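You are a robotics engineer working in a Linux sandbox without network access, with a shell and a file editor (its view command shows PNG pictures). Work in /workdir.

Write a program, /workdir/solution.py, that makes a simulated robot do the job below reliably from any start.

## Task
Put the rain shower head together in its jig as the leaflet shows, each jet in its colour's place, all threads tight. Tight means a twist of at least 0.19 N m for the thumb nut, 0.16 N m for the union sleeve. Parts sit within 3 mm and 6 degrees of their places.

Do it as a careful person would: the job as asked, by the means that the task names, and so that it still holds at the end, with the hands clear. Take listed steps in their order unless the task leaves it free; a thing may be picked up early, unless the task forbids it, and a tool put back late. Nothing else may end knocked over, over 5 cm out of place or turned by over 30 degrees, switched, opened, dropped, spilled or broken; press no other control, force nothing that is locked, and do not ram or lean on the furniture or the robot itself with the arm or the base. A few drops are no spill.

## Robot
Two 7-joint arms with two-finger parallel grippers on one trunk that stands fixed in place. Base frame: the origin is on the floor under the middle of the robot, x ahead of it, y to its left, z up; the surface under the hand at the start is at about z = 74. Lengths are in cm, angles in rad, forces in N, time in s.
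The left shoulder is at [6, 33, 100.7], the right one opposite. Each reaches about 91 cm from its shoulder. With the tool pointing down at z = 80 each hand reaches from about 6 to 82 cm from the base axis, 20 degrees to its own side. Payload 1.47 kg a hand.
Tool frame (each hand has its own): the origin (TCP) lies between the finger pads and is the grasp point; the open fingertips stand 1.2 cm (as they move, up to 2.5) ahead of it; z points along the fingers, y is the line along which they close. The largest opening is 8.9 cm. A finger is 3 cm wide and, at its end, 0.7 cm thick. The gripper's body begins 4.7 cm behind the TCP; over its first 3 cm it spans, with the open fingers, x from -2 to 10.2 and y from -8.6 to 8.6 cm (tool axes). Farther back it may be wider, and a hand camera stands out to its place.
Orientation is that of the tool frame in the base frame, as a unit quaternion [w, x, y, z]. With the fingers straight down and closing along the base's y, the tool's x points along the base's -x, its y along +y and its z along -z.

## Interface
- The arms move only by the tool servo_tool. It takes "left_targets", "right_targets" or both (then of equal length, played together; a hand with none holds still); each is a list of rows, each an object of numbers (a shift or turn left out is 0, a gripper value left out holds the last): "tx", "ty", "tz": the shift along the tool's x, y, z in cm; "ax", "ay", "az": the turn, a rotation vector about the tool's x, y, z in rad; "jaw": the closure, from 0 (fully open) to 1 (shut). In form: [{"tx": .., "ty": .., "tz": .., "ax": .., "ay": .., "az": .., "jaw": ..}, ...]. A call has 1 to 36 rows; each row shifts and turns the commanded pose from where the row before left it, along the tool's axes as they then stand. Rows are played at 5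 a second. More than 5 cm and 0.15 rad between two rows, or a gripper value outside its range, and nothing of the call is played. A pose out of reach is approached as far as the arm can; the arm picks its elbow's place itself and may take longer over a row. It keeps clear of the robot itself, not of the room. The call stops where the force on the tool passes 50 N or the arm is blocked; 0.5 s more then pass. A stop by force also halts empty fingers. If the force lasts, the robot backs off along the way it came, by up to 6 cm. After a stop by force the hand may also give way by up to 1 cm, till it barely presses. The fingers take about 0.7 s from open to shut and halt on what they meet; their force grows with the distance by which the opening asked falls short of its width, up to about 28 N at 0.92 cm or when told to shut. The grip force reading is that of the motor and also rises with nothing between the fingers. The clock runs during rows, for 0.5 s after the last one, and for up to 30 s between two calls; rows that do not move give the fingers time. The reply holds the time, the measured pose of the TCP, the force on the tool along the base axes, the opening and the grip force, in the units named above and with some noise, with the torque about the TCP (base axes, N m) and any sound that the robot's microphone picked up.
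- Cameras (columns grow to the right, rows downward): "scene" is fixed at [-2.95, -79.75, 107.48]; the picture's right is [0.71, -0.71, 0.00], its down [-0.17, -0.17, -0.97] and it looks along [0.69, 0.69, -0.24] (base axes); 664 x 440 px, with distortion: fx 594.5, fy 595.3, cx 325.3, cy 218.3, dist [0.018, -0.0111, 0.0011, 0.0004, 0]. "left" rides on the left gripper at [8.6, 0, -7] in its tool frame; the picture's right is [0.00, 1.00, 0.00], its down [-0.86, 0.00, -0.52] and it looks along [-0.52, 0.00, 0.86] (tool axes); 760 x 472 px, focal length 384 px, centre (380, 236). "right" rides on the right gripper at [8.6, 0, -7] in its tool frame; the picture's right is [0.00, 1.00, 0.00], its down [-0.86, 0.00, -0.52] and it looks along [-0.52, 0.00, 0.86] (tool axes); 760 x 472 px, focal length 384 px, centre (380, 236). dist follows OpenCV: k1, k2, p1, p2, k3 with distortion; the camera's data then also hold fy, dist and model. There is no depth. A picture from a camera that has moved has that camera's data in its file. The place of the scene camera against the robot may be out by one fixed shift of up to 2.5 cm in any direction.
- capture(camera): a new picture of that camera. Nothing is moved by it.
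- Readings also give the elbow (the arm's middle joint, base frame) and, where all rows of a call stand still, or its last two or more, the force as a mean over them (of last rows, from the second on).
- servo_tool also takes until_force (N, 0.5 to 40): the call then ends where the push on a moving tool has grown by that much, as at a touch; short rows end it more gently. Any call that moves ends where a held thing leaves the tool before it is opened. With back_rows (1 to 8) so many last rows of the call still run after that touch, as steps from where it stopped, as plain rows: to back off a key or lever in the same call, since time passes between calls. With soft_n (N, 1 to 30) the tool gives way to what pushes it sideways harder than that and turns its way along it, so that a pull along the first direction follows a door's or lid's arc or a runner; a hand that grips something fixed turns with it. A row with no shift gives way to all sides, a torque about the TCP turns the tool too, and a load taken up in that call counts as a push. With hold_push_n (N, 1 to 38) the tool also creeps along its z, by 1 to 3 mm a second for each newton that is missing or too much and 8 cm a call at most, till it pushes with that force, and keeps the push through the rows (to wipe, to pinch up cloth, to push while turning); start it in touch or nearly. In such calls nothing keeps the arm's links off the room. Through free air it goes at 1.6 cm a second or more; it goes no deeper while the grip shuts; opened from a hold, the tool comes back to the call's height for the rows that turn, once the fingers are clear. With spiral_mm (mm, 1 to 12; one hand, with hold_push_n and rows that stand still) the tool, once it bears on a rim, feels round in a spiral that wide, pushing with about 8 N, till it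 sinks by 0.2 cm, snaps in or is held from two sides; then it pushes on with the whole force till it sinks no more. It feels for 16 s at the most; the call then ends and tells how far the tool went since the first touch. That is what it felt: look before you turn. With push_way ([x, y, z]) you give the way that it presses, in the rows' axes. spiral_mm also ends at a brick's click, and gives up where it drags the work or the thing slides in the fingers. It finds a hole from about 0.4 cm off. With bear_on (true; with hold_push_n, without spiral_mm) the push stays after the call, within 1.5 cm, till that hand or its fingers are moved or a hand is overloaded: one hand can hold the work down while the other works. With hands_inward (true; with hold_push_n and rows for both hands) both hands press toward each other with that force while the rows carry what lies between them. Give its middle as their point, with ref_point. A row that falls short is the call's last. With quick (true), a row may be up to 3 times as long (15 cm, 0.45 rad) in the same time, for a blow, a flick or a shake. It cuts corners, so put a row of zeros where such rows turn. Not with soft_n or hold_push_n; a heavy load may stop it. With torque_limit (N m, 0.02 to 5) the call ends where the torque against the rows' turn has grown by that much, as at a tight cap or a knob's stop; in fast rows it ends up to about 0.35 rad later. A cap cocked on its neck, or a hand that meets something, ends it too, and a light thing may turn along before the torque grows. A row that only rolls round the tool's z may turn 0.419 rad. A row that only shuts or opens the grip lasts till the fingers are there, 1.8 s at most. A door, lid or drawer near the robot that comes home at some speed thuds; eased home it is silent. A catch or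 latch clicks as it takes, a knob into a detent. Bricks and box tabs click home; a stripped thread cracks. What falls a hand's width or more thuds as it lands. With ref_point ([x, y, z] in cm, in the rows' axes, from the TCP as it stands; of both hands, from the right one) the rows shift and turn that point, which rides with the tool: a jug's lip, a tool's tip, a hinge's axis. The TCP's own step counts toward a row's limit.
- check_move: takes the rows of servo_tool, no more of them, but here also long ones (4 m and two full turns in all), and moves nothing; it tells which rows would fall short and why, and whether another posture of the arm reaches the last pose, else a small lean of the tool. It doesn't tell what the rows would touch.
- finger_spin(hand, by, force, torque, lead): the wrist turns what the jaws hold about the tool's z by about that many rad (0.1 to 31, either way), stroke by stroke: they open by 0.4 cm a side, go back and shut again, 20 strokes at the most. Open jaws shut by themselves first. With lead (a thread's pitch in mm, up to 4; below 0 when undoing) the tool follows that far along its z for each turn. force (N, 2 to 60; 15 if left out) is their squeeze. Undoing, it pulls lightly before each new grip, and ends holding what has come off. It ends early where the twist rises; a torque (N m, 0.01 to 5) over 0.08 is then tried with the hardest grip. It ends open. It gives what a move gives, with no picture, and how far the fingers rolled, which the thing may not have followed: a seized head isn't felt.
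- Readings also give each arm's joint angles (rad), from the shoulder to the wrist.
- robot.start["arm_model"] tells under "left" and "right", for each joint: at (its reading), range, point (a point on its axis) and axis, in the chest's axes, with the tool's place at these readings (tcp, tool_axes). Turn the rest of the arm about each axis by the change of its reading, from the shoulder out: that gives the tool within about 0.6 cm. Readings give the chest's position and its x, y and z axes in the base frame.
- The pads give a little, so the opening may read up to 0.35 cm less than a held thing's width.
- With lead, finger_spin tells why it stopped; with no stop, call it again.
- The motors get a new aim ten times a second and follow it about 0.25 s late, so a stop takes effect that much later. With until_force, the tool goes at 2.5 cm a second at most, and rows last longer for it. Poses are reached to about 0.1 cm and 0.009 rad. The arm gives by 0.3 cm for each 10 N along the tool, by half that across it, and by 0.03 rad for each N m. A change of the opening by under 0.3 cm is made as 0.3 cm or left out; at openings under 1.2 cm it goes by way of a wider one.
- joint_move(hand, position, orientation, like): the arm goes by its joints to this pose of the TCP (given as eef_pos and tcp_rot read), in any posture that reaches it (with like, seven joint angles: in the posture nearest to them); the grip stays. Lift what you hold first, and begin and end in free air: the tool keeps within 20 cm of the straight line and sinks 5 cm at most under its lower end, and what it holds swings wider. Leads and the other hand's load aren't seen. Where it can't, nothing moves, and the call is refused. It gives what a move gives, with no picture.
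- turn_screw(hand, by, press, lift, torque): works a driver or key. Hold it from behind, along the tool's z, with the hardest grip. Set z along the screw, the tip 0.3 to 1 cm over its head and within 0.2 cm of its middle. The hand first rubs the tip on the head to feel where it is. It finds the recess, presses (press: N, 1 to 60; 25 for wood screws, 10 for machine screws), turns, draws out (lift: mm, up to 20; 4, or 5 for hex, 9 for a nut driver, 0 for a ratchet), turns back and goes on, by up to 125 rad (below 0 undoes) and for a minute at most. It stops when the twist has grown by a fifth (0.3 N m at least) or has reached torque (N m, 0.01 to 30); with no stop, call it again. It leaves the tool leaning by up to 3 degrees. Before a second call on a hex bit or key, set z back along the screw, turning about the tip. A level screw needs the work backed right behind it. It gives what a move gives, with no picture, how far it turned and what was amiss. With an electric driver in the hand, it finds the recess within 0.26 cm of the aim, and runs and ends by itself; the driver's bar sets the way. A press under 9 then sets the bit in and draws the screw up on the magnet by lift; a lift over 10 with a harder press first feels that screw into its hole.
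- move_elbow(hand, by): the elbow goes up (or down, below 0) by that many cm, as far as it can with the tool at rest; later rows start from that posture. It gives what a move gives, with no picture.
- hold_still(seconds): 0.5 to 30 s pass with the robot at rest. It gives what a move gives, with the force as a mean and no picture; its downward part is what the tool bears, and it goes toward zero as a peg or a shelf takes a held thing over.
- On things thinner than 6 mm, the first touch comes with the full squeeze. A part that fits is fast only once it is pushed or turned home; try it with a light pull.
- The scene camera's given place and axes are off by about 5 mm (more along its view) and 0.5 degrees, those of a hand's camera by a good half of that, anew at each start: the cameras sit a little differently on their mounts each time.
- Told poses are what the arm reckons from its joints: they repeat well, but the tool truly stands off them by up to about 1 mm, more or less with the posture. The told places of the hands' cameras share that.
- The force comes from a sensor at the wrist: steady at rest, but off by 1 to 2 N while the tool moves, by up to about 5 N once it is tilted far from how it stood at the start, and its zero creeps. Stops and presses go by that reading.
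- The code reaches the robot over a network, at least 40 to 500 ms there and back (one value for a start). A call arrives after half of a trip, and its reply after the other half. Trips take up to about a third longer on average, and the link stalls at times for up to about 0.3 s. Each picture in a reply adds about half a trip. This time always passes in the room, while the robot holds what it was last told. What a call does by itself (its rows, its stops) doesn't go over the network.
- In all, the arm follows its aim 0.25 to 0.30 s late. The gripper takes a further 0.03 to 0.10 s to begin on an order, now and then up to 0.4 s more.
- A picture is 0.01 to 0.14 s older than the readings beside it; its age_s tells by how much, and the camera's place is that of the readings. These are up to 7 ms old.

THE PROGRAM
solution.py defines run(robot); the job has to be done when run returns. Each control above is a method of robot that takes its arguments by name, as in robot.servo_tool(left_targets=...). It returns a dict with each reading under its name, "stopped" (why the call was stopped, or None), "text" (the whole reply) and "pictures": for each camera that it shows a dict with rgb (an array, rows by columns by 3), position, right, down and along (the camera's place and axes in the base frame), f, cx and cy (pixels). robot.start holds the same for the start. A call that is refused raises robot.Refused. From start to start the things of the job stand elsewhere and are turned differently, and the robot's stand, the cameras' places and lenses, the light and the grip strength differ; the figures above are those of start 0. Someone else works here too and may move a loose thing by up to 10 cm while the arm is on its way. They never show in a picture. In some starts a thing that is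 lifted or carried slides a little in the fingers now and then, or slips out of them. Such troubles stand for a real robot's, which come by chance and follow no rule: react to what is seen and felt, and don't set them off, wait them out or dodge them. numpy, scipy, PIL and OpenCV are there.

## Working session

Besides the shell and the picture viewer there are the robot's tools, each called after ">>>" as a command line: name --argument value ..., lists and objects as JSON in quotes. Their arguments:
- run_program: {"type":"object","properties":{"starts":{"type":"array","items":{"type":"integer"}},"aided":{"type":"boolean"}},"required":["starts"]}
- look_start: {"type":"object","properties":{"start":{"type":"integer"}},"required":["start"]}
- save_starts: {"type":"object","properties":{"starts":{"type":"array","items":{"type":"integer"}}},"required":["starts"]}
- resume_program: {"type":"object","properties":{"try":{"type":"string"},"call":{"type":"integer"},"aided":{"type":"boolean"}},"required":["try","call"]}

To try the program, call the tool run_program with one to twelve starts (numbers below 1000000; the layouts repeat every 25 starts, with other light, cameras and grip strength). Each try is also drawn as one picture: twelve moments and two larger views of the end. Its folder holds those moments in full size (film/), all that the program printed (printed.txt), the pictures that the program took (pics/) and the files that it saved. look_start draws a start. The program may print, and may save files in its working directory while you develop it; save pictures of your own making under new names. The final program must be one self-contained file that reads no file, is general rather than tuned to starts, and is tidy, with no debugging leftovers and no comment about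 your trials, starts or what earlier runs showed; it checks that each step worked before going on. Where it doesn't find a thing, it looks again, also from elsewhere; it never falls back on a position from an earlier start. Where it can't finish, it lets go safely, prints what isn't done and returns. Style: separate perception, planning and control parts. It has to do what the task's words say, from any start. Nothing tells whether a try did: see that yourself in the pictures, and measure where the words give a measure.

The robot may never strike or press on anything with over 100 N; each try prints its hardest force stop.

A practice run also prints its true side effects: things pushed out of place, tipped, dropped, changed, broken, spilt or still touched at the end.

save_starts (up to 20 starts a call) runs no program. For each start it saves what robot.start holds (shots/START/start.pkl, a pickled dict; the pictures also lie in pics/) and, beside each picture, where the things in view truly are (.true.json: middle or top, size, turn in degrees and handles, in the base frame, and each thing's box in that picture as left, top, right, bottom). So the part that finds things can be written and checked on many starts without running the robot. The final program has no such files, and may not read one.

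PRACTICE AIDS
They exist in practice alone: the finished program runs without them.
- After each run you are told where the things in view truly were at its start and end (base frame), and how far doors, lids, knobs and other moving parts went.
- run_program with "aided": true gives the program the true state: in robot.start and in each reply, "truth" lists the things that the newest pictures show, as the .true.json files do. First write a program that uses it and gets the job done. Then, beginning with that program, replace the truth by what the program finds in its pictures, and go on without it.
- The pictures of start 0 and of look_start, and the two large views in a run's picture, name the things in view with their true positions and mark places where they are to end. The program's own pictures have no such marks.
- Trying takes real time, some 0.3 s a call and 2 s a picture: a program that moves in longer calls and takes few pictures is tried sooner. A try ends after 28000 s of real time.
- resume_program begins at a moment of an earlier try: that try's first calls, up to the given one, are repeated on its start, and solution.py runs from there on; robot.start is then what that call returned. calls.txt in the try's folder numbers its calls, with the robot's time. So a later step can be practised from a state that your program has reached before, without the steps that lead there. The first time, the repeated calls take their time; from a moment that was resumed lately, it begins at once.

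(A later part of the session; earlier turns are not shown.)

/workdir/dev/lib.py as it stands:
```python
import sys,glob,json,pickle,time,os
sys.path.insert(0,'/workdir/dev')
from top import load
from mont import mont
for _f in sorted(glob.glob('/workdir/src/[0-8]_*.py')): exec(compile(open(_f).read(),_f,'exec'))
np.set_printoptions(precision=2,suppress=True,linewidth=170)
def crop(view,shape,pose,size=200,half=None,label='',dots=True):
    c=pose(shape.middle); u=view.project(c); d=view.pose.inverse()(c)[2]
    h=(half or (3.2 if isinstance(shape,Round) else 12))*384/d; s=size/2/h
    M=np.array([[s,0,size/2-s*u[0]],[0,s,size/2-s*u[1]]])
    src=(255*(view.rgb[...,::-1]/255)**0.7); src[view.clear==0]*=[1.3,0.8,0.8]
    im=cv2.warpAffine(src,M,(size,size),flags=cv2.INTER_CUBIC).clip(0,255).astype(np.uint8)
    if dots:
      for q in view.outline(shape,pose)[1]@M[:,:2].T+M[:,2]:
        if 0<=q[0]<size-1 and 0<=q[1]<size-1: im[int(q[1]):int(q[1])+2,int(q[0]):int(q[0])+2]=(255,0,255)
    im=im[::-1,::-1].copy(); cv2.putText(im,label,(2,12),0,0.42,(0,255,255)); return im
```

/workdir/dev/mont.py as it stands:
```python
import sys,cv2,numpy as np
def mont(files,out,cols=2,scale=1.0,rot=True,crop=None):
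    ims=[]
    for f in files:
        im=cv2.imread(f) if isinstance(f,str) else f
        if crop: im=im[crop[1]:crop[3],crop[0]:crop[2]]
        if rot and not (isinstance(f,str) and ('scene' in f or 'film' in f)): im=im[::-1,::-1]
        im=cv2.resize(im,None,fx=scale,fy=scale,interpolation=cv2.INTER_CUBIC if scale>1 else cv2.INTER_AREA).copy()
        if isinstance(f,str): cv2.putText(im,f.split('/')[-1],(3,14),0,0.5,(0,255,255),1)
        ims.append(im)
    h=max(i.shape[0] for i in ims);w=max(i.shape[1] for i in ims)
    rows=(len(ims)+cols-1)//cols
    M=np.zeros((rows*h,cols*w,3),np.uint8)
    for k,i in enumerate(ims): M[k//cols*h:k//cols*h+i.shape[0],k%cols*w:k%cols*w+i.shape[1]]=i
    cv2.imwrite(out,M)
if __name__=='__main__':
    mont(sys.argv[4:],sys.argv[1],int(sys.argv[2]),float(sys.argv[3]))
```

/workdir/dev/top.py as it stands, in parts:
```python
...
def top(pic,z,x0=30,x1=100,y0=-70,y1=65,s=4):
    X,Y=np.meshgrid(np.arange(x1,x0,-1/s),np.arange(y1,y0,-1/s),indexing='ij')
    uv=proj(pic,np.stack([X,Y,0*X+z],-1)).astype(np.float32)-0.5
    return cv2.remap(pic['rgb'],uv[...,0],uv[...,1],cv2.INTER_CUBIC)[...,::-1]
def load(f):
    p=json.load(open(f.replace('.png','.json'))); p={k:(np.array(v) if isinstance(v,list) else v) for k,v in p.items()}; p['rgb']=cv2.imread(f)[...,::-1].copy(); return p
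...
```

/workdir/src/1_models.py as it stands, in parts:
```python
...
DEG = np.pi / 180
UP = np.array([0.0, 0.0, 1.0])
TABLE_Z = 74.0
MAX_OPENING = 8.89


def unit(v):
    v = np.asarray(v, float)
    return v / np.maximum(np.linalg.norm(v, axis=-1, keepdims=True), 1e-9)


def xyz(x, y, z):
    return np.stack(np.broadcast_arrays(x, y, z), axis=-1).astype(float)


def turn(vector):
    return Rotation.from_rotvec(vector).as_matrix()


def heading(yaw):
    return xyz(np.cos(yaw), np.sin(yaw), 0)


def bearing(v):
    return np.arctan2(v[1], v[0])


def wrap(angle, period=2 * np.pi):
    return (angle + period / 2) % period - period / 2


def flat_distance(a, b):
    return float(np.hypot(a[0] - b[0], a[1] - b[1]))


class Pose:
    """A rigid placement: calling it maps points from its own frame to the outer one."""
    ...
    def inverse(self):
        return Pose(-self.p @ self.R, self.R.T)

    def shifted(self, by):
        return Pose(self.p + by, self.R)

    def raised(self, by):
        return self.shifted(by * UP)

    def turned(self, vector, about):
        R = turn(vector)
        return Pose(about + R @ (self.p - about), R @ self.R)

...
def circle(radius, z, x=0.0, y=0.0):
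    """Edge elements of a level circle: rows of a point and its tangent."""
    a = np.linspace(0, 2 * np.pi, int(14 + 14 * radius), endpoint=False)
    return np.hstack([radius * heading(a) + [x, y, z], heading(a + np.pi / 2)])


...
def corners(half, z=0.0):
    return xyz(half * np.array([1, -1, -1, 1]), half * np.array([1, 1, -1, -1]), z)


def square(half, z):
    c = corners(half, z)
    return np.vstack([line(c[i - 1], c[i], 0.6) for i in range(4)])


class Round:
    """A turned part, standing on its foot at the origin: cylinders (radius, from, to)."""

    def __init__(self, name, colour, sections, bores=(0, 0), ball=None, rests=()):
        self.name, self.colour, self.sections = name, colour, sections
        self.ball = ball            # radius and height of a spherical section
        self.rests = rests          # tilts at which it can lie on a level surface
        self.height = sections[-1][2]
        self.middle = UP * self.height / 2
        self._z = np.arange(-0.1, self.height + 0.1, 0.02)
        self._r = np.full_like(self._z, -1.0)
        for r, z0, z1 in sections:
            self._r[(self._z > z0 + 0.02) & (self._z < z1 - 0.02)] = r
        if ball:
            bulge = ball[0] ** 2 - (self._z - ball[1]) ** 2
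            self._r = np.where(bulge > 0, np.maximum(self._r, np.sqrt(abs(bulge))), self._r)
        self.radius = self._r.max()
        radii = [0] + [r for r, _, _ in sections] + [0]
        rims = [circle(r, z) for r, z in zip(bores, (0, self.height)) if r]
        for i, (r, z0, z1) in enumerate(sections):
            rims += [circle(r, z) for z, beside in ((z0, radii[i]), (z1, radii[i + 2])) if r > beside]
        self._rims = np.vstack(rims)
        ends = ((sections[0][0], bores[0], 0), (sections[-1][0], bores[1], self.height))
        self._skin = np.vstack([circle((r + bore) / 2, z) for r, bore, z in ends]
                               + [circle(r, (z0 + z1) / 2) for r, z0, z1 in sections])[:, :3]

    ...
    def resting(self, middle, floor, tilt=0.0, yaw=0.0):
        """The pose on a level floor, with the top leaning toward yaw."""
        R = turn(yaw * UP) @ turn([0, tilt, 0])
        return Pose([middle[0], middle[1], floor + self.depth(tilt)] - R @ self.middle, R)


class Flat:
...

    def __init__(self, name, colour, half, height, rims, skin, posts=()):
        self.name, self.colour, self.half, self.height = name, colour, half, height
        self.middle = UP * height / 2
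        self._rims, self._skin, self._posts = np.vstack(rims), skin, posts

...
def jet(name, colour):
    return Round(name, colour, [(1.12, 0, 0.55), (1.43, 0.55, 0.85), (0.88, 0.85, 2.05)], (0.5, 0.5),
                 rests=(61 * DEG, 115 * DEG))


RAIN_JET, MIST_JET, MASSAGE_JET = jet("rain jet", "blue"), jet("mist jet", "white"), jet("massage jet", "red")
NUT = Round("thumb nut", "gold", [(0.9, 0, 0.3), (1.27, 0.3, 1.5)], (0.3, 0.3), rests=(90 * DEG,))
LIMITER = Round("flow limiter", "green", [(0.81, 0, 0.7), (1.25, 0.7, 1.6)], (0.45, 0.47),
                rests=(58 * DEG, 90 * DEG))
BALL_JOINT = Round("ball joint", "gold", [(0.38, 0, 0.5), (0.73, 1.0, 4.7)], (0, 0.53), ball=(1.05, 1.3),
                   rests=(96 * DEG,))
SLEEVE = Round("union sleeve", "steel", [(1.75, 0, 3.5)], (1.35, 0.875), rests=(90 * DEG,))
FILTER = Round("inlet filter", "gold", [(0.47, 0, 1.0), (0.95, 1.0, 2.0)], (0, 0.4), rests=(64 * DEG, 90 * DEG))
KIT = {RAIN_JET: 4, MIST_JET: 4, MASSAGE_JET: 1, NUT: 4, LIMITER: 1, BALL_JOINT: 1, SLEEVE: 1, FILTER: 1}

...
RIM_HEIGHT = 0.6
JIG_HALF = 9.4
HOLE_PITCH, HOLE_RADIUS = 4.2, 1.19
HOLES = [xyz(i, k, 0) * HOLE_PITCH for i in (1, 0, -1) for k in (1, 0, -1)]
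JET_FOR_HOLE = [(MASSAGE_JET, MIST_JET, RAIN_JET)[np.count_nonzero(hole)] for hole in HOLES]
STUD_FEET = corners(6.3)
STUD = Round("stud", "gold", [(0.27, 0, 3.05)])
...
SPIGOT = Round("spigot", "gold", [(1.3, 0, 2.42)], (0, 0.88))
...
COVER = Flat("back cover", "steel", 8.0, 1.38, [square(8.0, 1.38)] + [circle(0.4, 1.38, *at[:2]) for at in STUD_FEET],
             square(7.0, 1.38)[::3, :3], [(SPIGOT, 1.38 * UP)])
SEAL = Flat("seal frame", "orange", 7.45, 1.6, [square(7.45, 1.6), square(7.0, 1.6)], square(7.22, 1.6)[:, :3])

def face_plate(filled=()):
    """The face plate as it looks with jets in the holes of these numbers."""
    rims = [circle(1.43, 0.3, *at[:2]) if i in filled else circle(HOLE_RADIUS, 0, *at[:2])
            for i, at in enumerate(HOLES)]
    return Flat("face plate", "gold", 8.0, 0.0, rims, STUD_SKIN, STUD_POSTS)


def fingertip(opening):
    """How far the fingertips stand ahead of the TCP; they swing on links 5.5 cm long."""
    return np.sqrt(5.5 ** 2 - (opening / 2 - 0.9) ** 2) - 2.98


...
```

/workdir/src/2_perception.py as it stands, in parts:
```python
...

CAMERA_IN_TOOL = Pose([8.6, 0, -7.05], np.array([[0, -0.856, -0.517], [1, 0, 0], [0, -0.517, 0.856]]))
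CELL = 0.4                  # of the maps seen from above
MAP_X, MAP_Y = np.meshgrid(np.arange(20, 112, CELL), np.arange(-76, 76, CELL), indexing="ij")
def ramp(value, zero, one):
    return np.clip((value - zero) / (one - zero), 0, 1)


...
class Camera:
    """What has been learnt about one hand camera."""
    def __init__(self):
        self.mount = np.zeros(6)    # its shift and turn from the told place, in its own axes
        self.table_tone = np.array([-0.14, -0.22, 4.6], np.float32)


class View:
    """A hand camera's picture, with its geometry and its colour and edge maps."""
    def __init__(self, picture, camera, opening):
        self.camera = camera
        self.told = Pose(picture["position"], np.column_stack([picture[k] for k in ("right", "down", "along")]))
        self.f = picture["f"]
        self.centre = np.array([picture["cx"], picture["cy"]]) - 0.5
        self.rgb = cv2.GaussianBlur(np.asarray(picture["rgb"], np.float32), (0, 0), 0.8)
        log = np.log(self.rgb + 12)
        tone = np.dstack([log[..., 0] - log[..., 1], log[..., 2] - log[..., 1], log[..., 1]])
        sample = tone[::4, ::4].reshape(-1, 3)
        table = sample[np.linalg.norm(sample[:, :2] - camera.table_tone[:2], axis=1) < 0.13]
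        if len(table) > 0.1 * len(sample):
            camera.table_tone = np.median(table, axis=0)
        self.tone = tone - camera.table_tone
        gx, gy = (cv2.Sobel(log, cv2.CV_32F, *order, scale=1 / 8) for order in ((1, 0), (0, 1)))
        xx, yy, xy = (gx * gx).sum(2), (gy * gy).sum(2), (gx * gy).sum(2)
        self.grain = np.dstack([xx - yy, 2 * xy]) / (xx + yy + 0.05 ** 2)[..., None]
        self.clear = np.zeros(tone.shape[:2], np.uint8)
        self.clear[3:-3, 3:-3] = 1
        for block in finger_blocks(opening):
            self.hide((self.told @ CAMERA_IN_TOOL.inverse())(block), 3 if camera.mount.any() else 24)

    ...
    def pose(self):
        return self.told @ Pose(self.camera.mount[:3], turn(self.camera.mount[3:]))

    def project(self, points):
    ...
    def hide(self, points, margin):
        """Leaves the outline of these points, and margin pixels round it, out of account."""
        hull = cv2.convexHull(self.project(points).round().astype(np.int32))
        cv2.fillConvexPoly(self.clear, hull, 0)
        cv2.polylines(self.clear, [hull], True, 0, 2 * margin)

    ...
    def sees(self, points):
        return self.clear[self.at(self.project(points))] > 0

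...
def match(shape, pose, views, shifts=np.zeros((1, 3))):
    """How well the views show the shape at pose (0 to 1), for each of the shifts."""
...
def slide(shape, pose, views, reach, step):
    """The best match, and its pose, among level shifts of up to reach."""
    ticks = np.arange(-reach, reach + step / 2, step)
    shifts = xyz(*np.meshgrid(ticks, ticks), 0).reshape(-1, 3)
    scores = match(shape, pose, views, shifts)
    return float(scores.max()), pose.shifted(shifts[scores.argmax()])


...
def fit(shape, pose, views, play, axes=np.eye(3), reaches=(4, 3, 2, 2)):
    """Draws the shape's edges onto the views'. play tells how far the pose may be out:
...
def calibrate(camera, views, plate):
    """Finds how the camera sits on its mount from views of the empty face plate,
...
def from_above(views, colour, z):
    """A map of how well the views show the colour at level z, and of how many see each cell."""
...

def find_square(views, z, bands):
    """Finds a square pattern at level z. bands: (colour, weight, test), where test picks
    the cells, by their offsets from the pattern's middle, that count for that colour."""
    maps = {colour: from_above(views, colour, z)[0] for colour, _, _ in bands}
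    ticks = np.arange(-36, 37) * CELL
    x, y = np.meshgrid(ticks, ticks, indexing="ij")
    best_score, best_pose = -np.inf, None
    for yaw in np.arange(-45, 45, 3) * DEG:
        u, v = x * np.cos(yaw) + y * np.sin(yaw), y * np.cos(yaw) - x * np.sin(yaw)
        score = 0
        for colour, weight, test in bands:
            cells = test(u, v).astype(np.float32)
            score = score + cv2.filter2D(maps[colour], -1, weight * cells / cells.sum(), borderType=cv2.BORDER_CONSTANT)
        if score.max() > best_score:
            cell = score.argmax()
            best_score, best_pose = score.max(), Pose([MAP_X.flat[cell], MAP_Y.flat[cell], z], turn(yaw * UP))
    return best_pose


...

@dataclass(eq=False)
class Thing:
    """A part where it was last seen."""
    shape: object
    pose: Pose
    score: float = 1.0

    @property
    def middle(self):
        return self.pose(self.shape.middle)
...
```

View /workdir/pics/a.png

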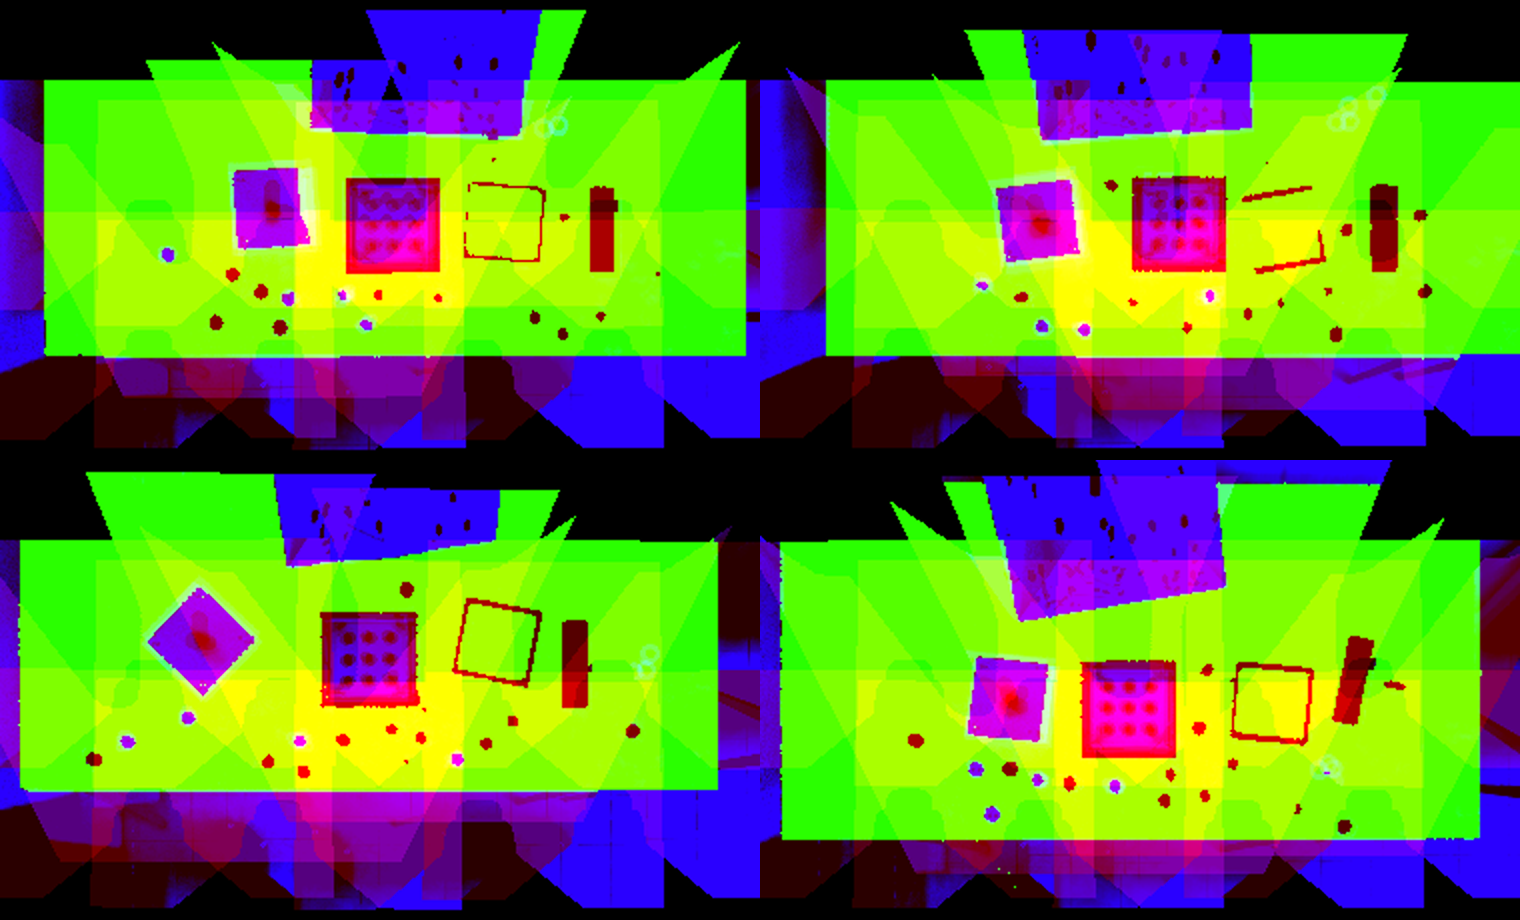

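```bash
cd /workdir && python3 - <<'E'
exec(open('/workdir/dev/lib.py').read())
np.set_printoptions(precision=4)
P=[];R=[]
for s in range(30):
    d=pickle.load(open(f'shots/{s}/start.pkl','rb'))
    for h in('left','right'):
        q=d[h+'_tcp_rot'];T=Pose(d[h+'_eef_pos'],Rotation.from_quat([*q[1:],q[0]]).as_matrix());p=d['pictures'][h]
        c=T.inverse()@Pose(p['position'],np.column_stack([p[k] for k in('right','down','along')])); P.append(c.p);R.append(c.R)
print(np.mean(P,0),np.std(P,0),np.mean(R,0),np.degrees(np.arctan2(-np.mean(R,0)[0,2],np.mean(R,0)[2,2])))
E
grep -h -o "27.9 [a-z][^{]*\|28.. [a-z][^{]*" runs/*/log.txt runs/*/printed.txt | cut -c6- | sort | uniq -c | sort -rn | head -12; grep -h "spiral\|felt\|touch" runs/*/log.txt runs/*/printed.txt | cut -c1-330 | head -8
```

```text
[ 8.6361  0.008  -7.0065] [0.0812 0.0719 0.0562] [[ 0.0004 -0.8558 -0.5173]
 [ 1.      0.0004  0.    ]
 [ 0.0002 -0.5173  0.8558]] 31.15169020205062
      1 stopped in row 8 (left hand): it sank and bears again, or is held from two sides; the comm 
      1 stopped in row 6 (right hand): the force on the tool changed by as much as was asked; the  
      1 stopped in row 21 (left hand): the force on the tool changed by as much as was asked; the  
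push 12 {'spiral_mm': 4} 162.0 [66.84, -2.78, 80.41] F [-0.4, 1.2, -1.4] T [-0.19, 0.01, -0.01] w 2.68 27.9 stopped in row 8 (left hand): it sank and bears again, or is held from two sides; the comm {'the left tool went since the first touch': [0.03, 0.2, -0.48], 'stopped in row 8 (left hand)': 'it sank and bears again, or is he
    ['the left tool went since the first touch: [0.03, 0.2, -0.48]', 'stopped in row 8 (left hand): it sank and bears again, or is held from two sides; the commanded pose is now the measured one'] [0.01, 2.38, 4.69]
push 8 {'spiral_mm': 3} 214.2 [60.63, -9.15, 81.09] F [0.2, 2.3, 6.1] T [-0.01, -0.05, 0.01] w 2.47 28.1  {'the right tool went since the first touch': [0.1, 0.07, -0.05]}
    ['the right tool went since the first touch: [0.1, 0.07, -0.05]'] [0.0, 0.3, 7.05]
touch 0 0 41.8 [48.04, -19.97, 75.23] F [-0.1, -0.3, 0.1] T [0.05, -0.02, 0.0] w 8.89 0.4 stopped in row 30 (right hand): the force on the tool changed by as much as was asked; the commanded pose now lies on the row's line, as far along as the tool got {"right joints allow a turn about the tool's z of": [3.491, -4.189], 'stopped
touch 0 0.3 52.1 [48.02, -19.95, 76.06] F [0.0, 0.0, 0.0] T [0.0, -0.01, 0.0] w 6.19 0.1 stopped in row 21 (right hand): the force on the tool changed by as much as was asked; the commanded pose now lies on the row's line, as far along as the tool got {"right joints allow a turn about the tool's z of": [3.491, -4.014], 'stopped 
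touch 0 0.5 61.9 [47.98, -19.95, 76.36] F [0.0, -0.1, 0.1] T [0.03, 0.0, 0.01] w 4.39 0.1 stopped in row 19 (right hand): the force on the tool changed by as much as was asked; the commanded pose now lies on the row's line, as far along as the tool got {"right joints allow a turn about the tool's z of": [3.491, -4.014], 'stopped
touch 0 0.7 71.7 [48.06, -19.97, 76.51] F [0.1, -0.2, 0.4] T [0.03, 0.02, 0.01] w 2.68 0.1 stopped in row 18 (right hand): the force on the tool changed by as much as was asked; the commanded pose now lies on the row's line, as far along as the tool got {"right joints allow a turn about the tool's z of": [3.491, -4.014], 'stoppe
```

```bash
cd /workdir && python3 - <<'E'
exec(open('/workdir/dev/lib.py').read())
import re
for d in sorted(glob.glob('runs/014*')):
    L=[l for l in open(d+'/log.txt')][2:6]
    for k,(side,sg) in enumerate((('left',1),('right',-1))):
        fs=sorted(glob.glob(f'{d}/pics/*_{side}.png'))[1:]
        out=[]
        for l,f,(x,y) in zip(L,fs,((42,20),(44,46),(70,46),(66,20))):
            e=np.array(re.findall(r'\[([^\]]*)\]',l)[k].split(),float)+[x,y*sg,101]
            p=load(f); c=Pose(p['position'],np.column_stack([p[k] for k in('right','down','along')]))
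            T=c@Pose([8.63,0,-7.0],CAMERA_IN_TOOL.R).inverse()
            out.append(T.p-e)
        print(d,side,*out)
for s in (0,1,2,25,26,27):
    d=pickle.load(open(f'shots/{s}/start.pkl','rb'))
    for h in('left','right'):
        q=d[h+'_tcp_rot'];T=Pose(d[h+'_eef_pos'],Rotation.from_quat([*q[1:],q[0]]).as_matrix());p=d['pictures'][h]
        print(T.inverse()(p['position']),end='')
    print()
E
```

```text
runs/014_start100 left [-0.05 -0.1   0.1 ] [-0.03 -0.09  0.04] [-0.   -0.06 -0.  ] [-0.01 -0.13  0.08]
runs/014_start100 right [-0.09  0.07  0.01] [-0.02  0.04 -0.01] [-0.07  0.07 -0.03] [-0.07  0.05 -0.04]
runs/014_start101 left [0.03 0.15 0.07] [-0.01  0.1   0.08] [-0.    0.12  0.04] [-0.    0.14  0.06]
runs/014_start101 right [ 0.1  -0.05 -0.02] [ 0.06 -0.06 -0.02] [ 0.06 -0.05 -0.08] [ 0.07 -0.06 -0.03]
runs/014_start102 left [0.11 0.04 0.1 ] [0.13 0.05 0.11] [0.1  0.02 0.06] [0.13 0.09 0.09]
runs/014_start102 right [-0.01 -0.1  -0.04] [-0.04 -0.08 -0.03] [-0.09 -0.09 -0.06] [-0.04 -0.13 -0.03]
runs/014_start103 left [-0.04 -0.1   0.04] [-0.04 -0.1   0.07] [-0.06 -0.08  0.03] [-0.04 -0.1   0.03]
runs/014_start103 right [-0.01  0.03 -0.08] [-0.04  0.1  -0.07] [-0.01  0.11 -0.05] [-0.03  0.1  -0.02]
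[ 8.61 -0.07 -7.07][ 8.71  0.04 -6.96]
[ 8.66  0.11 -7.07][ 8.51  0.   -6.96]
[ 8.56 -0.09 -7.07][ 8.7   0.   -6.96]
[ 8.71  0.09 -7.05][ 8.52  0.02 -6.96]
[ 8.6   0.08 -7.03][ 8.57 -0.04 -6.92]
[ 8.72  0.03 -7.05][ 8.57  0.03 -6.95]
```

```bash
cd /workdir && python3 - <<'E'
import re
s=open('src/2_perception.py').read()
s=s.replace("Pose([8.6, 0, -7.05], np.array([[0, -0.856, -0.517], [1, 0, 0], [0, -0.517, 0.856]]))","Pose([8.63, 0, -7.0], turn([0, -31.15 * DEG, 0]) @ turn(90 * DEG * UP))")
s=s.replace("""        self.table_tone =""","""        self.offset = np.zeros(3)   # from its arm's reckoning to the frame that both arms share
        self.table_tone =""",1)
s=s.replace("self.hide((self.told @ CAMERA_IN_TOOL.inverse())(block), 3","self.hide(self.tool(block), 3")
s=s.replace("""        return self.told @ Pose(self.camera.mount[:3], turn(self.camera.mount[3:]))
""","""        return self.told.shifted(self.camera.offset) @ Pose(self.camera.mount[:3], turn(self.camera.mount[3:]))

    @property
    def tool(self):
        return self.told.shifted(self.camera.offset) @ CAMERA_IN_TOOL.inverse()
""")
s=s[:s.index("def find_square(")]
s+='''def find_pattern(views, z, bands, size=15):
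    """The best pose for a pattern at level z. bands: (colour, weight, test), where test picks
    the cells, by their offsets from the pattern's origin, that count for that colour."""
    maps = {colour: from_above(views, colour, z)[0] for colour, _, _ in bands}
    ticks = np.arange(-int(size / CELL), int(size / CELL) + 1) * CELL
    x, y = np.meshgrid(ticks, ticks, indexing="ij")
    best_score, best_pose = -np.inf, None
    for yaw in np.arange(-45, 45, 2.5) * DEG:
        u, v = x * np.cos(yaw) + y * np.sin(yaw), y * np.cos(yaw) - x * np.sin(yaw)
        score = 0
        for colour, weight, test in bands:
            cells = test(u, v).astype(np.float32)
            score = score + cv2.filter2D(maps[colour], -1, weight * cells / cells.sum(), borderType=cv2.BORDER_CONSTANT)
        if score.max() > best_score:
            cell = score.argmax()
            best_score, best_pose = score.max(), Pose([MAP_X.flat[cell], MAP_Y.flat[cell], z], turn(yaw * UP))
    return best_score, best_pose


def band(inner, outer):
    return lambda u, v: (np.maximum(abs(u), abs(v)) >= inner) & (np.maximum(abs(u), abs(v)) <= outer)


def strip(near, far, inner, outer):
    return lambda u, v: (u >= near) & (u <= far) & (abs(v) >= inner) & (abs(v) <= outer)


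def in_holes(u, v):
    return band(0, 6)(u, v) & (np.hypot(wrap(u, HOLE_PITCH), wrap(v, HOLE_PITCH)) < 1.0)


PATTERNS = {
    "face plate": [("black", 1, band(8.2, 9.2)), ("black", 1, in_holes), ("black", -2, band(5.8, 7.2)),
                   ("table", 0.5, band(10.2, 11)), ("table", -1, band(0, 9))],
    "seal frame": [("orange", 2, band(6.9, 7.6)), ("orange", -1, band(4.8, 5.8)), ("orange", -1, band(8.6, 9.6))],
    "back cover": [("steel", 1, band(4, 7.8)), ("black", -1, band(4, 9.6)), ("table", 1, band(8.4, 9.6)),
                   ("gold", 0.7, band(0, 1.2))],
    "leaflet": [("white", 1, strip(0, 1.5, 0, LEAFLET_HALF)), ("table", -1, strip(0, 3, 0, LEAFLET_HALF)),
                ("table", 2, strip(-2, 0, 0, LEAFLET_HALF)),
                ("table", 0.3, strip(0, 2, LEAFLET_HALF, LEAFLET_HALF + 3))],
}
LEVEL_PLAY = np.array([1, 1, 0.03, 0, 0, 0.2])
FREE_PLAY = np.array([1, 1, 1, 0.5, 0.5, 0.5])
SURE, LIKELY = 0.55, 0.38   # scores of a match


@dataclass(eq=False)
class Thing:
    """A part where it was last seen."""
    shape: object
    pose: Pose
    score: float = 1.0

    @property
    def middle(self):
        return self.pose(self.shape.middle)

    @property
    def upright(self):
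        return self.pose.tilt < 8 * DEG


def settle(shape, pose, views, reach, play=LEVEL_PLAY, axes=np.eye(3)):
    """The shape as the views show it within reach of pose."""
    pose = fit(shape, slide(shape, pose, views, reach, max(0.04, reach / 10))[1], views, play, axes)
    return Thing(shape, pose, float(match(shape, pose, views)[0]))


def find_flat(shape, views, level):
    """The best candidate for a square part whose origin is at this level."""
    pose = find_pattern(views, level + 0.7 * shape.height, PATTERNS[shape.name])[1]
    return settle(shape, pose.raised(-0.7 * shape.height), views, 0.8)


def find_leaflet(views):
    """The middle of the leaflet's lower edge, with x pointing under it, or None."""
    score, pose = find_pattern(views, TABLE_Z, PATTERNS["leaflet"], LEAFLET_HALF + 4)
    return pose if score > 1.6 else None


def find_table(views):
    """A map of the table top."""
    tint, count = from_above(views, "table", TABLE_Z)
    green = cv2.morphologyEx((tint * count > 0.7).astype(np.uint8), cv2.MORPH_OPEN, np.ones((9, 9)))
    return cv2.fillConvexPoly(np.zeros_like(green), cv2.convexHull(cv2.findNonZero(green)), 1)


def find_clutter(views, bare):
    """The middle, yaw and half sizes of each large patch that isn't table where it should be bare."""
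    tint, count = from_above(views, "table", TABLE_Z + 1)
    patches = cv2.morphologyEx(((tint < 0.4) & (count > 1) & bare).astype(np.uint8), cv2.MORPH_OPEN, np.ones((5, 5)))
    found = []
    for contour in cv2.findContours(patches.T.copy(), cv2.RETR_EXTERNAL, cv2.CHAIN_APPROX_SIMPLE)[0]:
        middle, size, angle = cv2.minAreaRect(contour)
        if 25 < cv2.contourArea(contour) * CELL ** 2 < 400:
            found.append((np.array(middle) * CELL + [MAP_X[0, 0], MAP_Y[0, 0]], angle * DEG,
                          (np.array(size) + 1.5) * CELL / 2))
    return found


def spots(views, colour, z):
    """The places at level z where the views show a patch of the colour, the plainest first."""
    tint = from_above(views, colour, z)[0]
    blob = cv2.GaussianBlur(tint, (0, 0), 0.8 / CELL) - cv2.GaussianBlur(tint, (0, 0), 3.0 / CELL)
    peaks = (blob == maximum_filter(blob, 7)) & (blob > 0.12)
    return xyz(MAP_X[peaks], MAP_Y[peaks], z)[np.argsort(-blob[peaks])]


def best_views(views, point, count=3):
    """The nearest of the views that show the point and what is round it."""
    showing = [view for view in views if view.sees(point + corners(1.0)).sum() >= 3]
    return sorted(showing, key=lambda view: np.linalg.norm(view.pose.p - point))[:count]


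def find_standing(shape, spot, floor, views):
    return settle(shape, shape.resting(spot, floor), views, 1.5 if shape.height > 3 else 1.0)


def find_fallen(shape, spot, floor, views):
    """The best match near spot among all the ways in which a round part can come to rest."""
    poses = [shape.resting(spot, floor, tilt) for tilt in (0, np.pi)]
    poses += [shape.resting(spot, floor, tilt, yaw) for tilt in shape.rests for yaw in np.arange(0, 360, 20) * DEG]
    ranked = sorted((slide(shape, pose, views, 1.2, 0.15) for pose in poses), key=lambda found: -found[0])
    play = np.array([1, 1, 0.05, 0.03, 0.03, 0.5])
    return max((settle(shape, pose, views, 0.12, play) for _, pose in ranked[:6]), key=lambda thing: thing.score)
'''
open('src/2_perception.py','w').write(s)
s=open('src/1_models.py').read()
s=s.replace("MAX_OPENING = 8.89\n","MAX_OPENING = 8.89\nLEAFLET_HALF, LEAFLET_HEIGHT, LEAFLET_SLOPE = 21.0, 27.0, 63 * DEG\n")
s=s.replace('''    def __init__(self, name, colour, sections, bores=(0, 0), ball=None, rests=()):
        self.name, self.colour, self.sections = name, colour, sections
''','''    def __init__(self, name, colour, sections, bores=(0, 0), ball=None, rests=(), steady=0.0, hold=None):
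        self.name, self.colour, self.sections, self.hold = name, colour, sections, hold
        self.steady = steady        # let go within this tilt, it falls back on its foot
''')
s=s.replace('''class Round:''','''@dataclass
class Hold:
    """Where a part is gripped: its width there, and two heights over its foot."""
    width: float
    lowest: float           # of the finger pads
    pinch: float            # of the middle of the gripped face


class Round:''')
s=s.replace("rests=(61 * DEG, 115 * DEG))","rests=(61 * DEG, 115 * DEG), steady=32 * DEG, hold=Hold(1.76, 1.05, 1.55))")
s=s.replace("(0.3, 0.3), rests=(90 * DEG,))","(0.3, 0.3),\n            rests=(90 * DEG,), steady=32 * DEG, hold=Hold(2.54, 0.35, 0.9))")
s=s.replace("rests=(58 * DEG, 90 * DEG))","rests=(58 * DEG, 90 * DEG), steady=22 * DEG, hold=Hold(2.5, 0.8, 1.15))")
s=s.replace("rests=(96 * DEG,))","rests=(96 * DEG,), hold=Hold(1.46, 3.0, 3.8))")
s=s.replace("(1.35, 0.875), rests=(90 * DEG,))","(1.35, 0.875),\n               rests=(90 * DEG,), steady=22 * DEG, hold=Hold(3.5, 1.5, 2.3))")
s=s.replace("(0, 0.4), rests=(64 * DEG, 90 * DEG))","(0, 0.4),\n               rests=(64 * DEG, 90 * DEG), steady=5 * DEG, hold=Hold(1.9, 1.1, 1.5))")
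s=s.replace("rims, skin, posts=()):\n        self.name, self.colour, self.half, self.height = name, colour, half, height","rims, skin, posts=(), hold=None):\n        self.name, self.colour, self.half, self.height, self.hold = name, colour, half, height, hold")
s=s.replace("[(SPIGOT, 1.38 * UP)])","[(SPIGOT, 1.38 * UP)], Hold(2.6, 1.7, 2.7))")
s=s.replace("square(7.22, 1.6)[:, :3])","square(7.22, 1.6)[:, :3],\n            hold=Hold(0.45, 0.75, 1.2))")
s=s.replace("STUD_FEET = corners(6.3)","SEAL_WALL = 7.22            # from the seal frame's middle to the middle of a wall\nSTUD_FEET = corners(6.3)").replace("square(7.22, 1.6)","square(SEAL_WALL, 1.6)")
open('src/1_models.py','w').write(s)
E
cat > src/3_scene.py <<'E'


def block(middle, yaw, half_x, half_y, radius, top):
    """An obstacle: a rectangle, grown by radius, that reaches from the table up to top."""
    return [middle[0], middle[1], yaw, half_x, half_y, radius, top]


def frame_blocks(pose, middle, half_width, height):
    walls = pose(middle * heading(np.arange(4) * 90 * DEG) + height * UP)
    return [block(wall, pose.yaw + i * 90 * DEG, half_width, middle + half_width, 0, wall[2])
            for i, wall in enumerate(walls)]


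def blocks_of(thing):
    shape, pose = thing.shape, thing.pose
    if shape is SEAL:
        return frame_blocks(pose, SEAL_WALL, shape.half - SEAL_WALL, shape.height)
    if shape is COVER:
        face = pose @ Pose(shape.height * UP)
        return [block(face.p, pose.yaw, shape.half, shape.half, 0, face.p[2])] + blocks_of(Thing(SPIGOT, face))
    if thing.upright:
        sections = shape.sections + ([(shape.ball[0], 0, sum(shape.ball))] if shape.ball else [])
        return [block(pose.p, 0, 0, 0, r, pose.p[2] + z1) for r, _, z1 in sections]
    return [block(thing.middle, bearing(pose.axis), max(0, shape.height / 2 - 0.7) * np.sin(pose.tilt), 0,
                  shape.radius, thing.middle[2] + shape.depth(np.pi - pose.tilt))]


def plan_distance(points, blocks):
    """The distance, seen from above, from each point (rows) to each block (columns)."""
    x, y, yaw, half_x, half_y, radius, _ = np.reshape(blocks, (-1, 7)).T
    dx, dy = points[:, :1] - x, points[:, 1:2] - y
    u = abs(dx * np.cos(yaw) + dy * np.sin(yaw)) - half_x
    v = abs(dy * np.cos(yaw) - dx * np.sin(yaw)) - half_y
    return np.hypot(np.maximum(u, 0), np.maximum(v, 0)) + np.minimum(np.maximum(u, v), 0) - radius


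class Scene:
    """What is known of the table and the things on it."""

    def __init__(self, views, plate, leaflet):
        self.plate, self.leaflet = plate, leaflet
        self.inland = cv2.distanceTransform(np.pad(find_table(views), 1), cv2.DIST_L2, 3)[1:-1, 1:-1] * CELL
        self.loose, self.built, self.clutter = [], [], []
        self.take_stock(views)
        cells = xyz(MAP_X, MAP_Y, TABLE_Z).reshape(-1, 3)
        known = np.minimum(plan_distance(cells, self.blocks()).min(1), self.leaflet_distance(cells) - 6)
        bare = (known.reshape(MAP_X.shape) > 0.5) & (self.inland > 2)
        self.clutter = [block(middle, yaw, *half, 0, TABLE_Z + 1.7) for middle, yaw, half in find_clutter(views, bare)]

    def blocks(self, without=()):
        plate = self.plate
        found = [block(plate.p, plate.yaw, JIG_HALF, JIG_HALF, 0, plate.p[2])] + self.clutter
        found += frame_blocks(plate, JIG_HALF - 0.95, 0.95, RIM_HEIGHT)
        found += [block(foot, 0, 0, 0, STUD.radius, foot[2] + STUD.height) for foot in plate(STUD_FEET)]
        found += [b for thing in self.loose + self.built if thing not in without for b in blocks_of(thing)]
        return np.array(found)

    def leaflet_distance(self, points):
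        u, v, w = self.leaflet.inverse()(points).T
        return np.max([w * np.cos(LEAFLET_SLOPE) - u * np.sin(LEAFLET_SLOPE), w - LEAFLET_HEIGHT,
                       abs(v) - LEAFLET_HALF - 0.5], axis=0)

    def from_edge(self, point):
        """How far the point lies inside the table's edge."""
        cell = np.round((point[:2] - [MAP_X[0, 0], MAP_Y[0, 0]]) / CELL).astype(int)
        return self.inland[tuple(np.clip(cell, 0, np.array(MAP_X.shape) - 1))]

    def floors(self):
        """The blocks that are wide enough for a part to lie on."""
        return [b for b in self.blocks() if min(b[3:5]) > 2]

    def floor_at(self, point):
        return max([TABLE_Z] + [b[6] for b in self.floors() if plan_distance(point[None], b) < 0])

    def missing(self, shape):
        return KIT.get(shape, 1) - sum(thing.shape is shape for thing in self.loose + self.built)

    def has_room(self, point, gap):
        """Whether a small part can be there: on the table, and gap or more from other small things."""
        narrow = [b for b in self.blocks() if min(b[3:5]) < 0.5]
        return (self.from_edge(point) > 1 and self.leaflet_distance(point[None])[0] > 0
                and plan_distance(point[None], narrow).min() > gap)

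    def take_stock(self, views):
        """Adds the missing parts that the views show."""
        for shape in (SEAL, COVER):
            if self.missing(shape):
                self._admit([find_flat(shape, views, TABLE_Z)], LIKELY)
        for finder, score in ((find_standing, SURE), (find_fallen, LIKELY)):
            self._admit([finder(shape, spot, floor, best_views(views, spot))
                         for shape in KIT if self.missing(shape)
                         for spot, floor in self._candidates(shape, views)], score)

    def _candidates(self, shape, views):
        for floor in {TABLE_Z} | {b[6] for b in self.floors()}:
            for spot in spots(views, shape.colour, floor + min(0.7 * shape.height, 2.2)):
                if self.floor_at(spot) == floor and self.has_room(spot, 0.5) and best_views(views, spot):
                    yield spot, floor

    def _admit(self, things, score):
        for thing in sorted(things, key=lambda thing: -thing.score):
            fits = thing.shape not in KIT or self.has_room(thing.middle, 0.5)
            if thing.score > score and fits and self.missing(thing.shape):
                self.loose.append(thing)
E
cat > src/4_planning.py <<'E'


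# =============================================================================
# Planning
# =============================================================================

FINGERS_DOWN = np.diag([1.0, -1.0, -1.0])
WRIST_TO_TCP, WRIST_OFFSET, ARM_REACH = 24.7, 7.6, 63.3
YAW_RANGE = 145 * DEG       # of the wrist, either way from the direction in which the arm points
HAND_BALLS = np.array([[0, -3, -8.5, 3.5], [0, 3, -8.5, 3.5], [0, 0, -13, 5], [0, 0, -19, 5], [0, 0, -25, 5.5],
                       [5, 0, -9.5, 2], [8.6, -2, -7.6, 2.9], [8.6, 2, -7.6, 2.9]])
GRIP_MARGIN, RELEASE_MARGIN = 1.5, 0.9      # of the opening over a part's width
LOOK_HEIGHT = 5.0


@dataclass(eq=False)
class Seat:
    """The place of one part in the shower head."""
    shape: object
    foot: np.ndarray        # in the face plate's frame
    entry: float            # how far it sinks from the first possible touch
    push: float             # that takes it home
    torque: float = 0.0     # that a thread is tightened to
    screw: float = 0.0      # how far the thread draws it in from foot

    def pose(self, scene):
        return scene.plate @ Pose(self.foot)


def leaflet_steps():
    """The seats in the order of the leaflet; like parts go in from left to right."""
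    spigot_top = RIM_HEIGHT + COVER.height + SPIGOT.height
    limiter = spigot_top - 0.7
    ball = limiter + LIMITER.height - 0.5
    jets = sorted(zip(JET_FOR_HOLE, HOLES), key=lambda pair: -pair[1][1])
    studs = sorted(STUD_FEET, key=lambda foot: -foot[1])
    return ([Seat(shape, hole - 0.55 * UP, 0.55, 12) for shape, hole in jets]
            + [Seat(SEAL, 0 * UP, STUD.height, 5), Seat(COVER, RIM_HEIGHT * UP, STUD.height - RIM_HEIGHT, 12)]
            + [Seat(NUT, foot + (STUD.height - 0.5) * UP, 0.5, 4, 0.26, 0.55) for foot in studs]
            + [Seat(LIMITER, limiter * UP, 0.7, 12), Seat(BALL_JOINT, ball * UP, 0.5, 8),
               Seat(SLEEVE, (spigot_top - 0.5) * UP, ball + BALL_JOINT.height - spigot_top + 0.5, 4, 0.23, 0.5),
               Seat(FILTER, (ball + BALL_JOINT.height - 1.0) * UP, 1.0, 12)])


def hand_rotation(yaw, lean, roll=0.0):
    """The tool's axes with the camera toward yaw and the fingers leaning that way from straight down."""
    return Rotation.from_euler("ZYX", [yaw, -lean, roll]).as_matrix() @ FINGERS_DOWN


def hand_angles(pose, shoulder):
    """Yaw, lean and roll of a tool pose; the yaw runs on through the wrist's whole range."""
    yaw, pitch, roll = Rotation.from_matrix(pose.R @ FINGERS_DOWN).as_euler("ZYX")
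    outward = bearing(pose.p - shoulder)
    return np.array([outward + wrap(yaw - outward), -pitch, roll])


def between(start, goal, shoulder, shares):
    """Tool poses on the way from start to goal that keep the wrist within its range."""
    a, b = hand_angles(start, shoulder), hand_angles(goal, shoulder)
    return [Pose(start.p + share * (goal.p - start.p), hand_rotation(*(a + share * (b - a)))) for share in shares]


def reach_cost(shoulder, pose):
    """0 where the arm holds the tool pose with ease, infinite where it can't."""
    joint = pose.p - WRIST_TO_TCP * pose.axis - shoulder
    wrist = joint - WRIST_OFFSET * unit(joint - (joint @ pose.axis) * pose.axis)
    twist = abs(wrap(pose.yaw - bearing(pose.p - shoulder)))
    lowest = shoulder[2] + joint[2] - WRIST_OFFSET * np.sin(pose.tilt)
    if np.linalg.norm(wrist) > ARM_REACH or np.hypot(*wrist[:2]) < 14 or twist > YAW_RANGE or lowest < TABLE_Z + 7:
        return np.inf
    return 1.5 * ramp(np.linalg.norm(wrist), ARM_REACH - 4, ARM_REACH) ** 2 + (twist / YAW_RANGE) ** 2


def hand_balls(opening):
    """Points with radii, in the tool frame, that cover the underside of the hand."""
    finger = [(x, y, 0) for x in (-1.5, -0.75, 0, 0.75, 1.5) for y in (0, 0.7)]
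    finger += [(x, y, back) for x in (-1.5, 1.5) for y in (0, 0.7) for back in (1, 2, 3)]
    finger += [(x, 1.35, back) for x in (-0.6, 0.6) for back in (0.8, 2, 3.2)]
    finger += [(x, y, back) for x in (-1.9, 0, 1.9) for y, back in ((0, 4.1), (1.4, 4.2), (2.8, 5.8), (4.2, 7.5))]
    x, y, back = np.array(finger).T
    return np.vstack([np.column_stack([x, side * (opening / 2 + y), fingertip(opening) - back, 0 * x])
                      for side in (-1, 1)] + [HAND_BALLS])


def part_balls(held):
    """The same for the underside of a held part."""
    shape = held.shape
    if shape in KIT:
        points = [circle(r, z) for r, *ends in shape.sections for z in ends]
    else:
        points = [square(half, 0)[::2] for half in ((shape.half, 6, 4, 2) if shape is COVER else (shape.half,))]
    return np.insert(held.pose(np.vstack(points)[:, :3]), 3, 0, axis=1)


class Room:
    """The free space round the things of a scene."""

    def __init__(self, scene, without=()):
        self.scene, self.blocks = scene, scene.blocks(without)

    def clearance(self, pose, balls):
        """The least gap of the balls at pose. Heights are well known, so gaps in height count fourfold."""
        points, radii = pose(balls[:, :3]), balls[:, 3:]
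        near = self.blocks[plan_distance(pose.p[None], self.blocks)[0] < 20]
        over = 4 * (points[:, 2:] - radii - near[:, 6])
        gaps = np.maximum(plan_distance(points, near) - radii, over)
        return min(gaps.min(initial=np.inf), 4 * (points[:, 2:] - radii - TABLE_Z).min(),
                   (self.scene.leaflet_distance(points) - 1.3 * radii[:, 0]).min())

    def cost(self, shoulder, pose, balls):
        """How awkward it is to bring the hand down to pose; infinite where it can't be done."""
        cost = max(reach_cost(shoulder, pose), reach_cost(shoulder, pose.raised(8)))
        if cost == np.inf:
            return cost
        gap = self.clearance(pose, balls)
        return cost + 2.5 * ramp(gap, 0.8, 0.15) ** 2 if gap > 0.15 else np.inf

    def route(self, shoulder, start, goal, balls):
        """The corners of a low way from start to goal that passes over everything, or None."""
        lowest = max(start.p[2], goal.p[2])
        ways = sorted(itertools.product(np.arange(0, 26, 1.0), (0, 10, 20)), key=lambda way: way[0] + 0.7 * way[1])
        for rise, retreat in ways:
            ends = [pose.raised(lowest + rise - pose.p[2]) for pose in (start, goal)]
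            way = [ends[0], *(end.shifted([-retreat, 0, 0]) for end in ends if retreat), ends[1]]
            if all(self._passable(shoulder, a, b, balls) for a, b in zip(way, way[1:])):
                return way + [goal]
        return None

    def _passable(self, shoulder, start, goal, balls):
        swing = abs(hand_angles(start, shoulder) - hand_angles(goal, shoulder)).sum()
        steps = int(np.linalg.norm(goal.p - start.p) / 1.5 + swing / 0.15) + 2
        return all(reach_cost(shoulder, pose) < np.inf and self.clearance(pose.raised(-1.0), balls) > 1.2
                   for pose in between(start, goal, shoulder, np.arange(1, steps) / steps))


def pinch(point, under, rotation, width):
    """The tool pose that takes point between the pads, their lowest corner this far under it."""
    lean = np.arcsin(rotation[2, 0])
    aside = -0.6 * np.clip(lean / (25 * DEG), -1, 1)
    depth = np.clip((under - (1.5 - abs(aside)) * abs(np.sin(lean))) / np.cos(lean), -0.4, 1.0)
    return Pose(point - rotation @ [aside, 0, fingertip(width) - depth], rotation)


@dataclass
class Move:
    """A way to take a part with one arm and put it somewhere."""
    cost: float
    arm: object
    pick: Pose
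    place: Pose
    width: float


YAWS = np.arange(-180, 180, 15) * DEG


def grips(thing, floor, leans):
    """Yields the tool poses, with the width between the pads, in which the thing can be gripped."""
    shape, pose, hold = thing.shape, thing.pose, thing.shape.hold
    if shape is SEAL:
        for wall, side, lean in itertools.product(np.arange(4) * 90 * DEG, (-90 * DEG, 90 * DEG), leans):
            point = SEAL_WALL * heading(wall) + hold.pinch * UP
            yield pose @ pinch(point, hold.pinch - hold.lowest, hand_rotation(wall + side, lean), hold.width), hold.width
    elif shape is COVER or thing.upright:
        for yaw, lean in itertools.product(YAWS, leans):
            yield pose @ pinch(hold.pinch * UP, hold.pinch - hold.lowest, hand_rotation(yaw, lean), hold.width), hold.width
    else:
        radius, z0, z1 = max(shape.sections)
        point = pose(UP * (hold.pinch if z0 < hold.pinch < z1 else (z0 + z1) / 2))
        yaws = YAWS if pose.tilt > 170 * DEG else bearing(pose.axis) + np.array([0, np.pi])
        for yaw, lean in itertools.product(yaws, leans):
            yield pinch(point, min(1.1, point[2] - floor - 0.17), hand_rotation(yaw, lean), 2 * radius), 2 * radius


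def set_down(held, middle, yaw, tilt=0.0):
    """The tool pose, its camera toward yaw, that has the held part's middle at middle and its top
    leaning that way by tilt."""
    up = held.pose.axis
    sideways = unit(np.array([0, -1.0, 0]) + up[1] * up)
    R = turn(yaw * UP) @ turn([0, tilt, 0]) @ np.array([np.cross(sideways, up), sideways, up])
    return Pose(middle - R @ held.middle, R)


def seated_poses(held, goal):
    """The tool poses that have the held part at goal, or turned there in a way that makes no difference."""
    if held.shape in KIT:
        return [set_down(held, goal(held.shape.middle), yaw) for yaw in YAWS]
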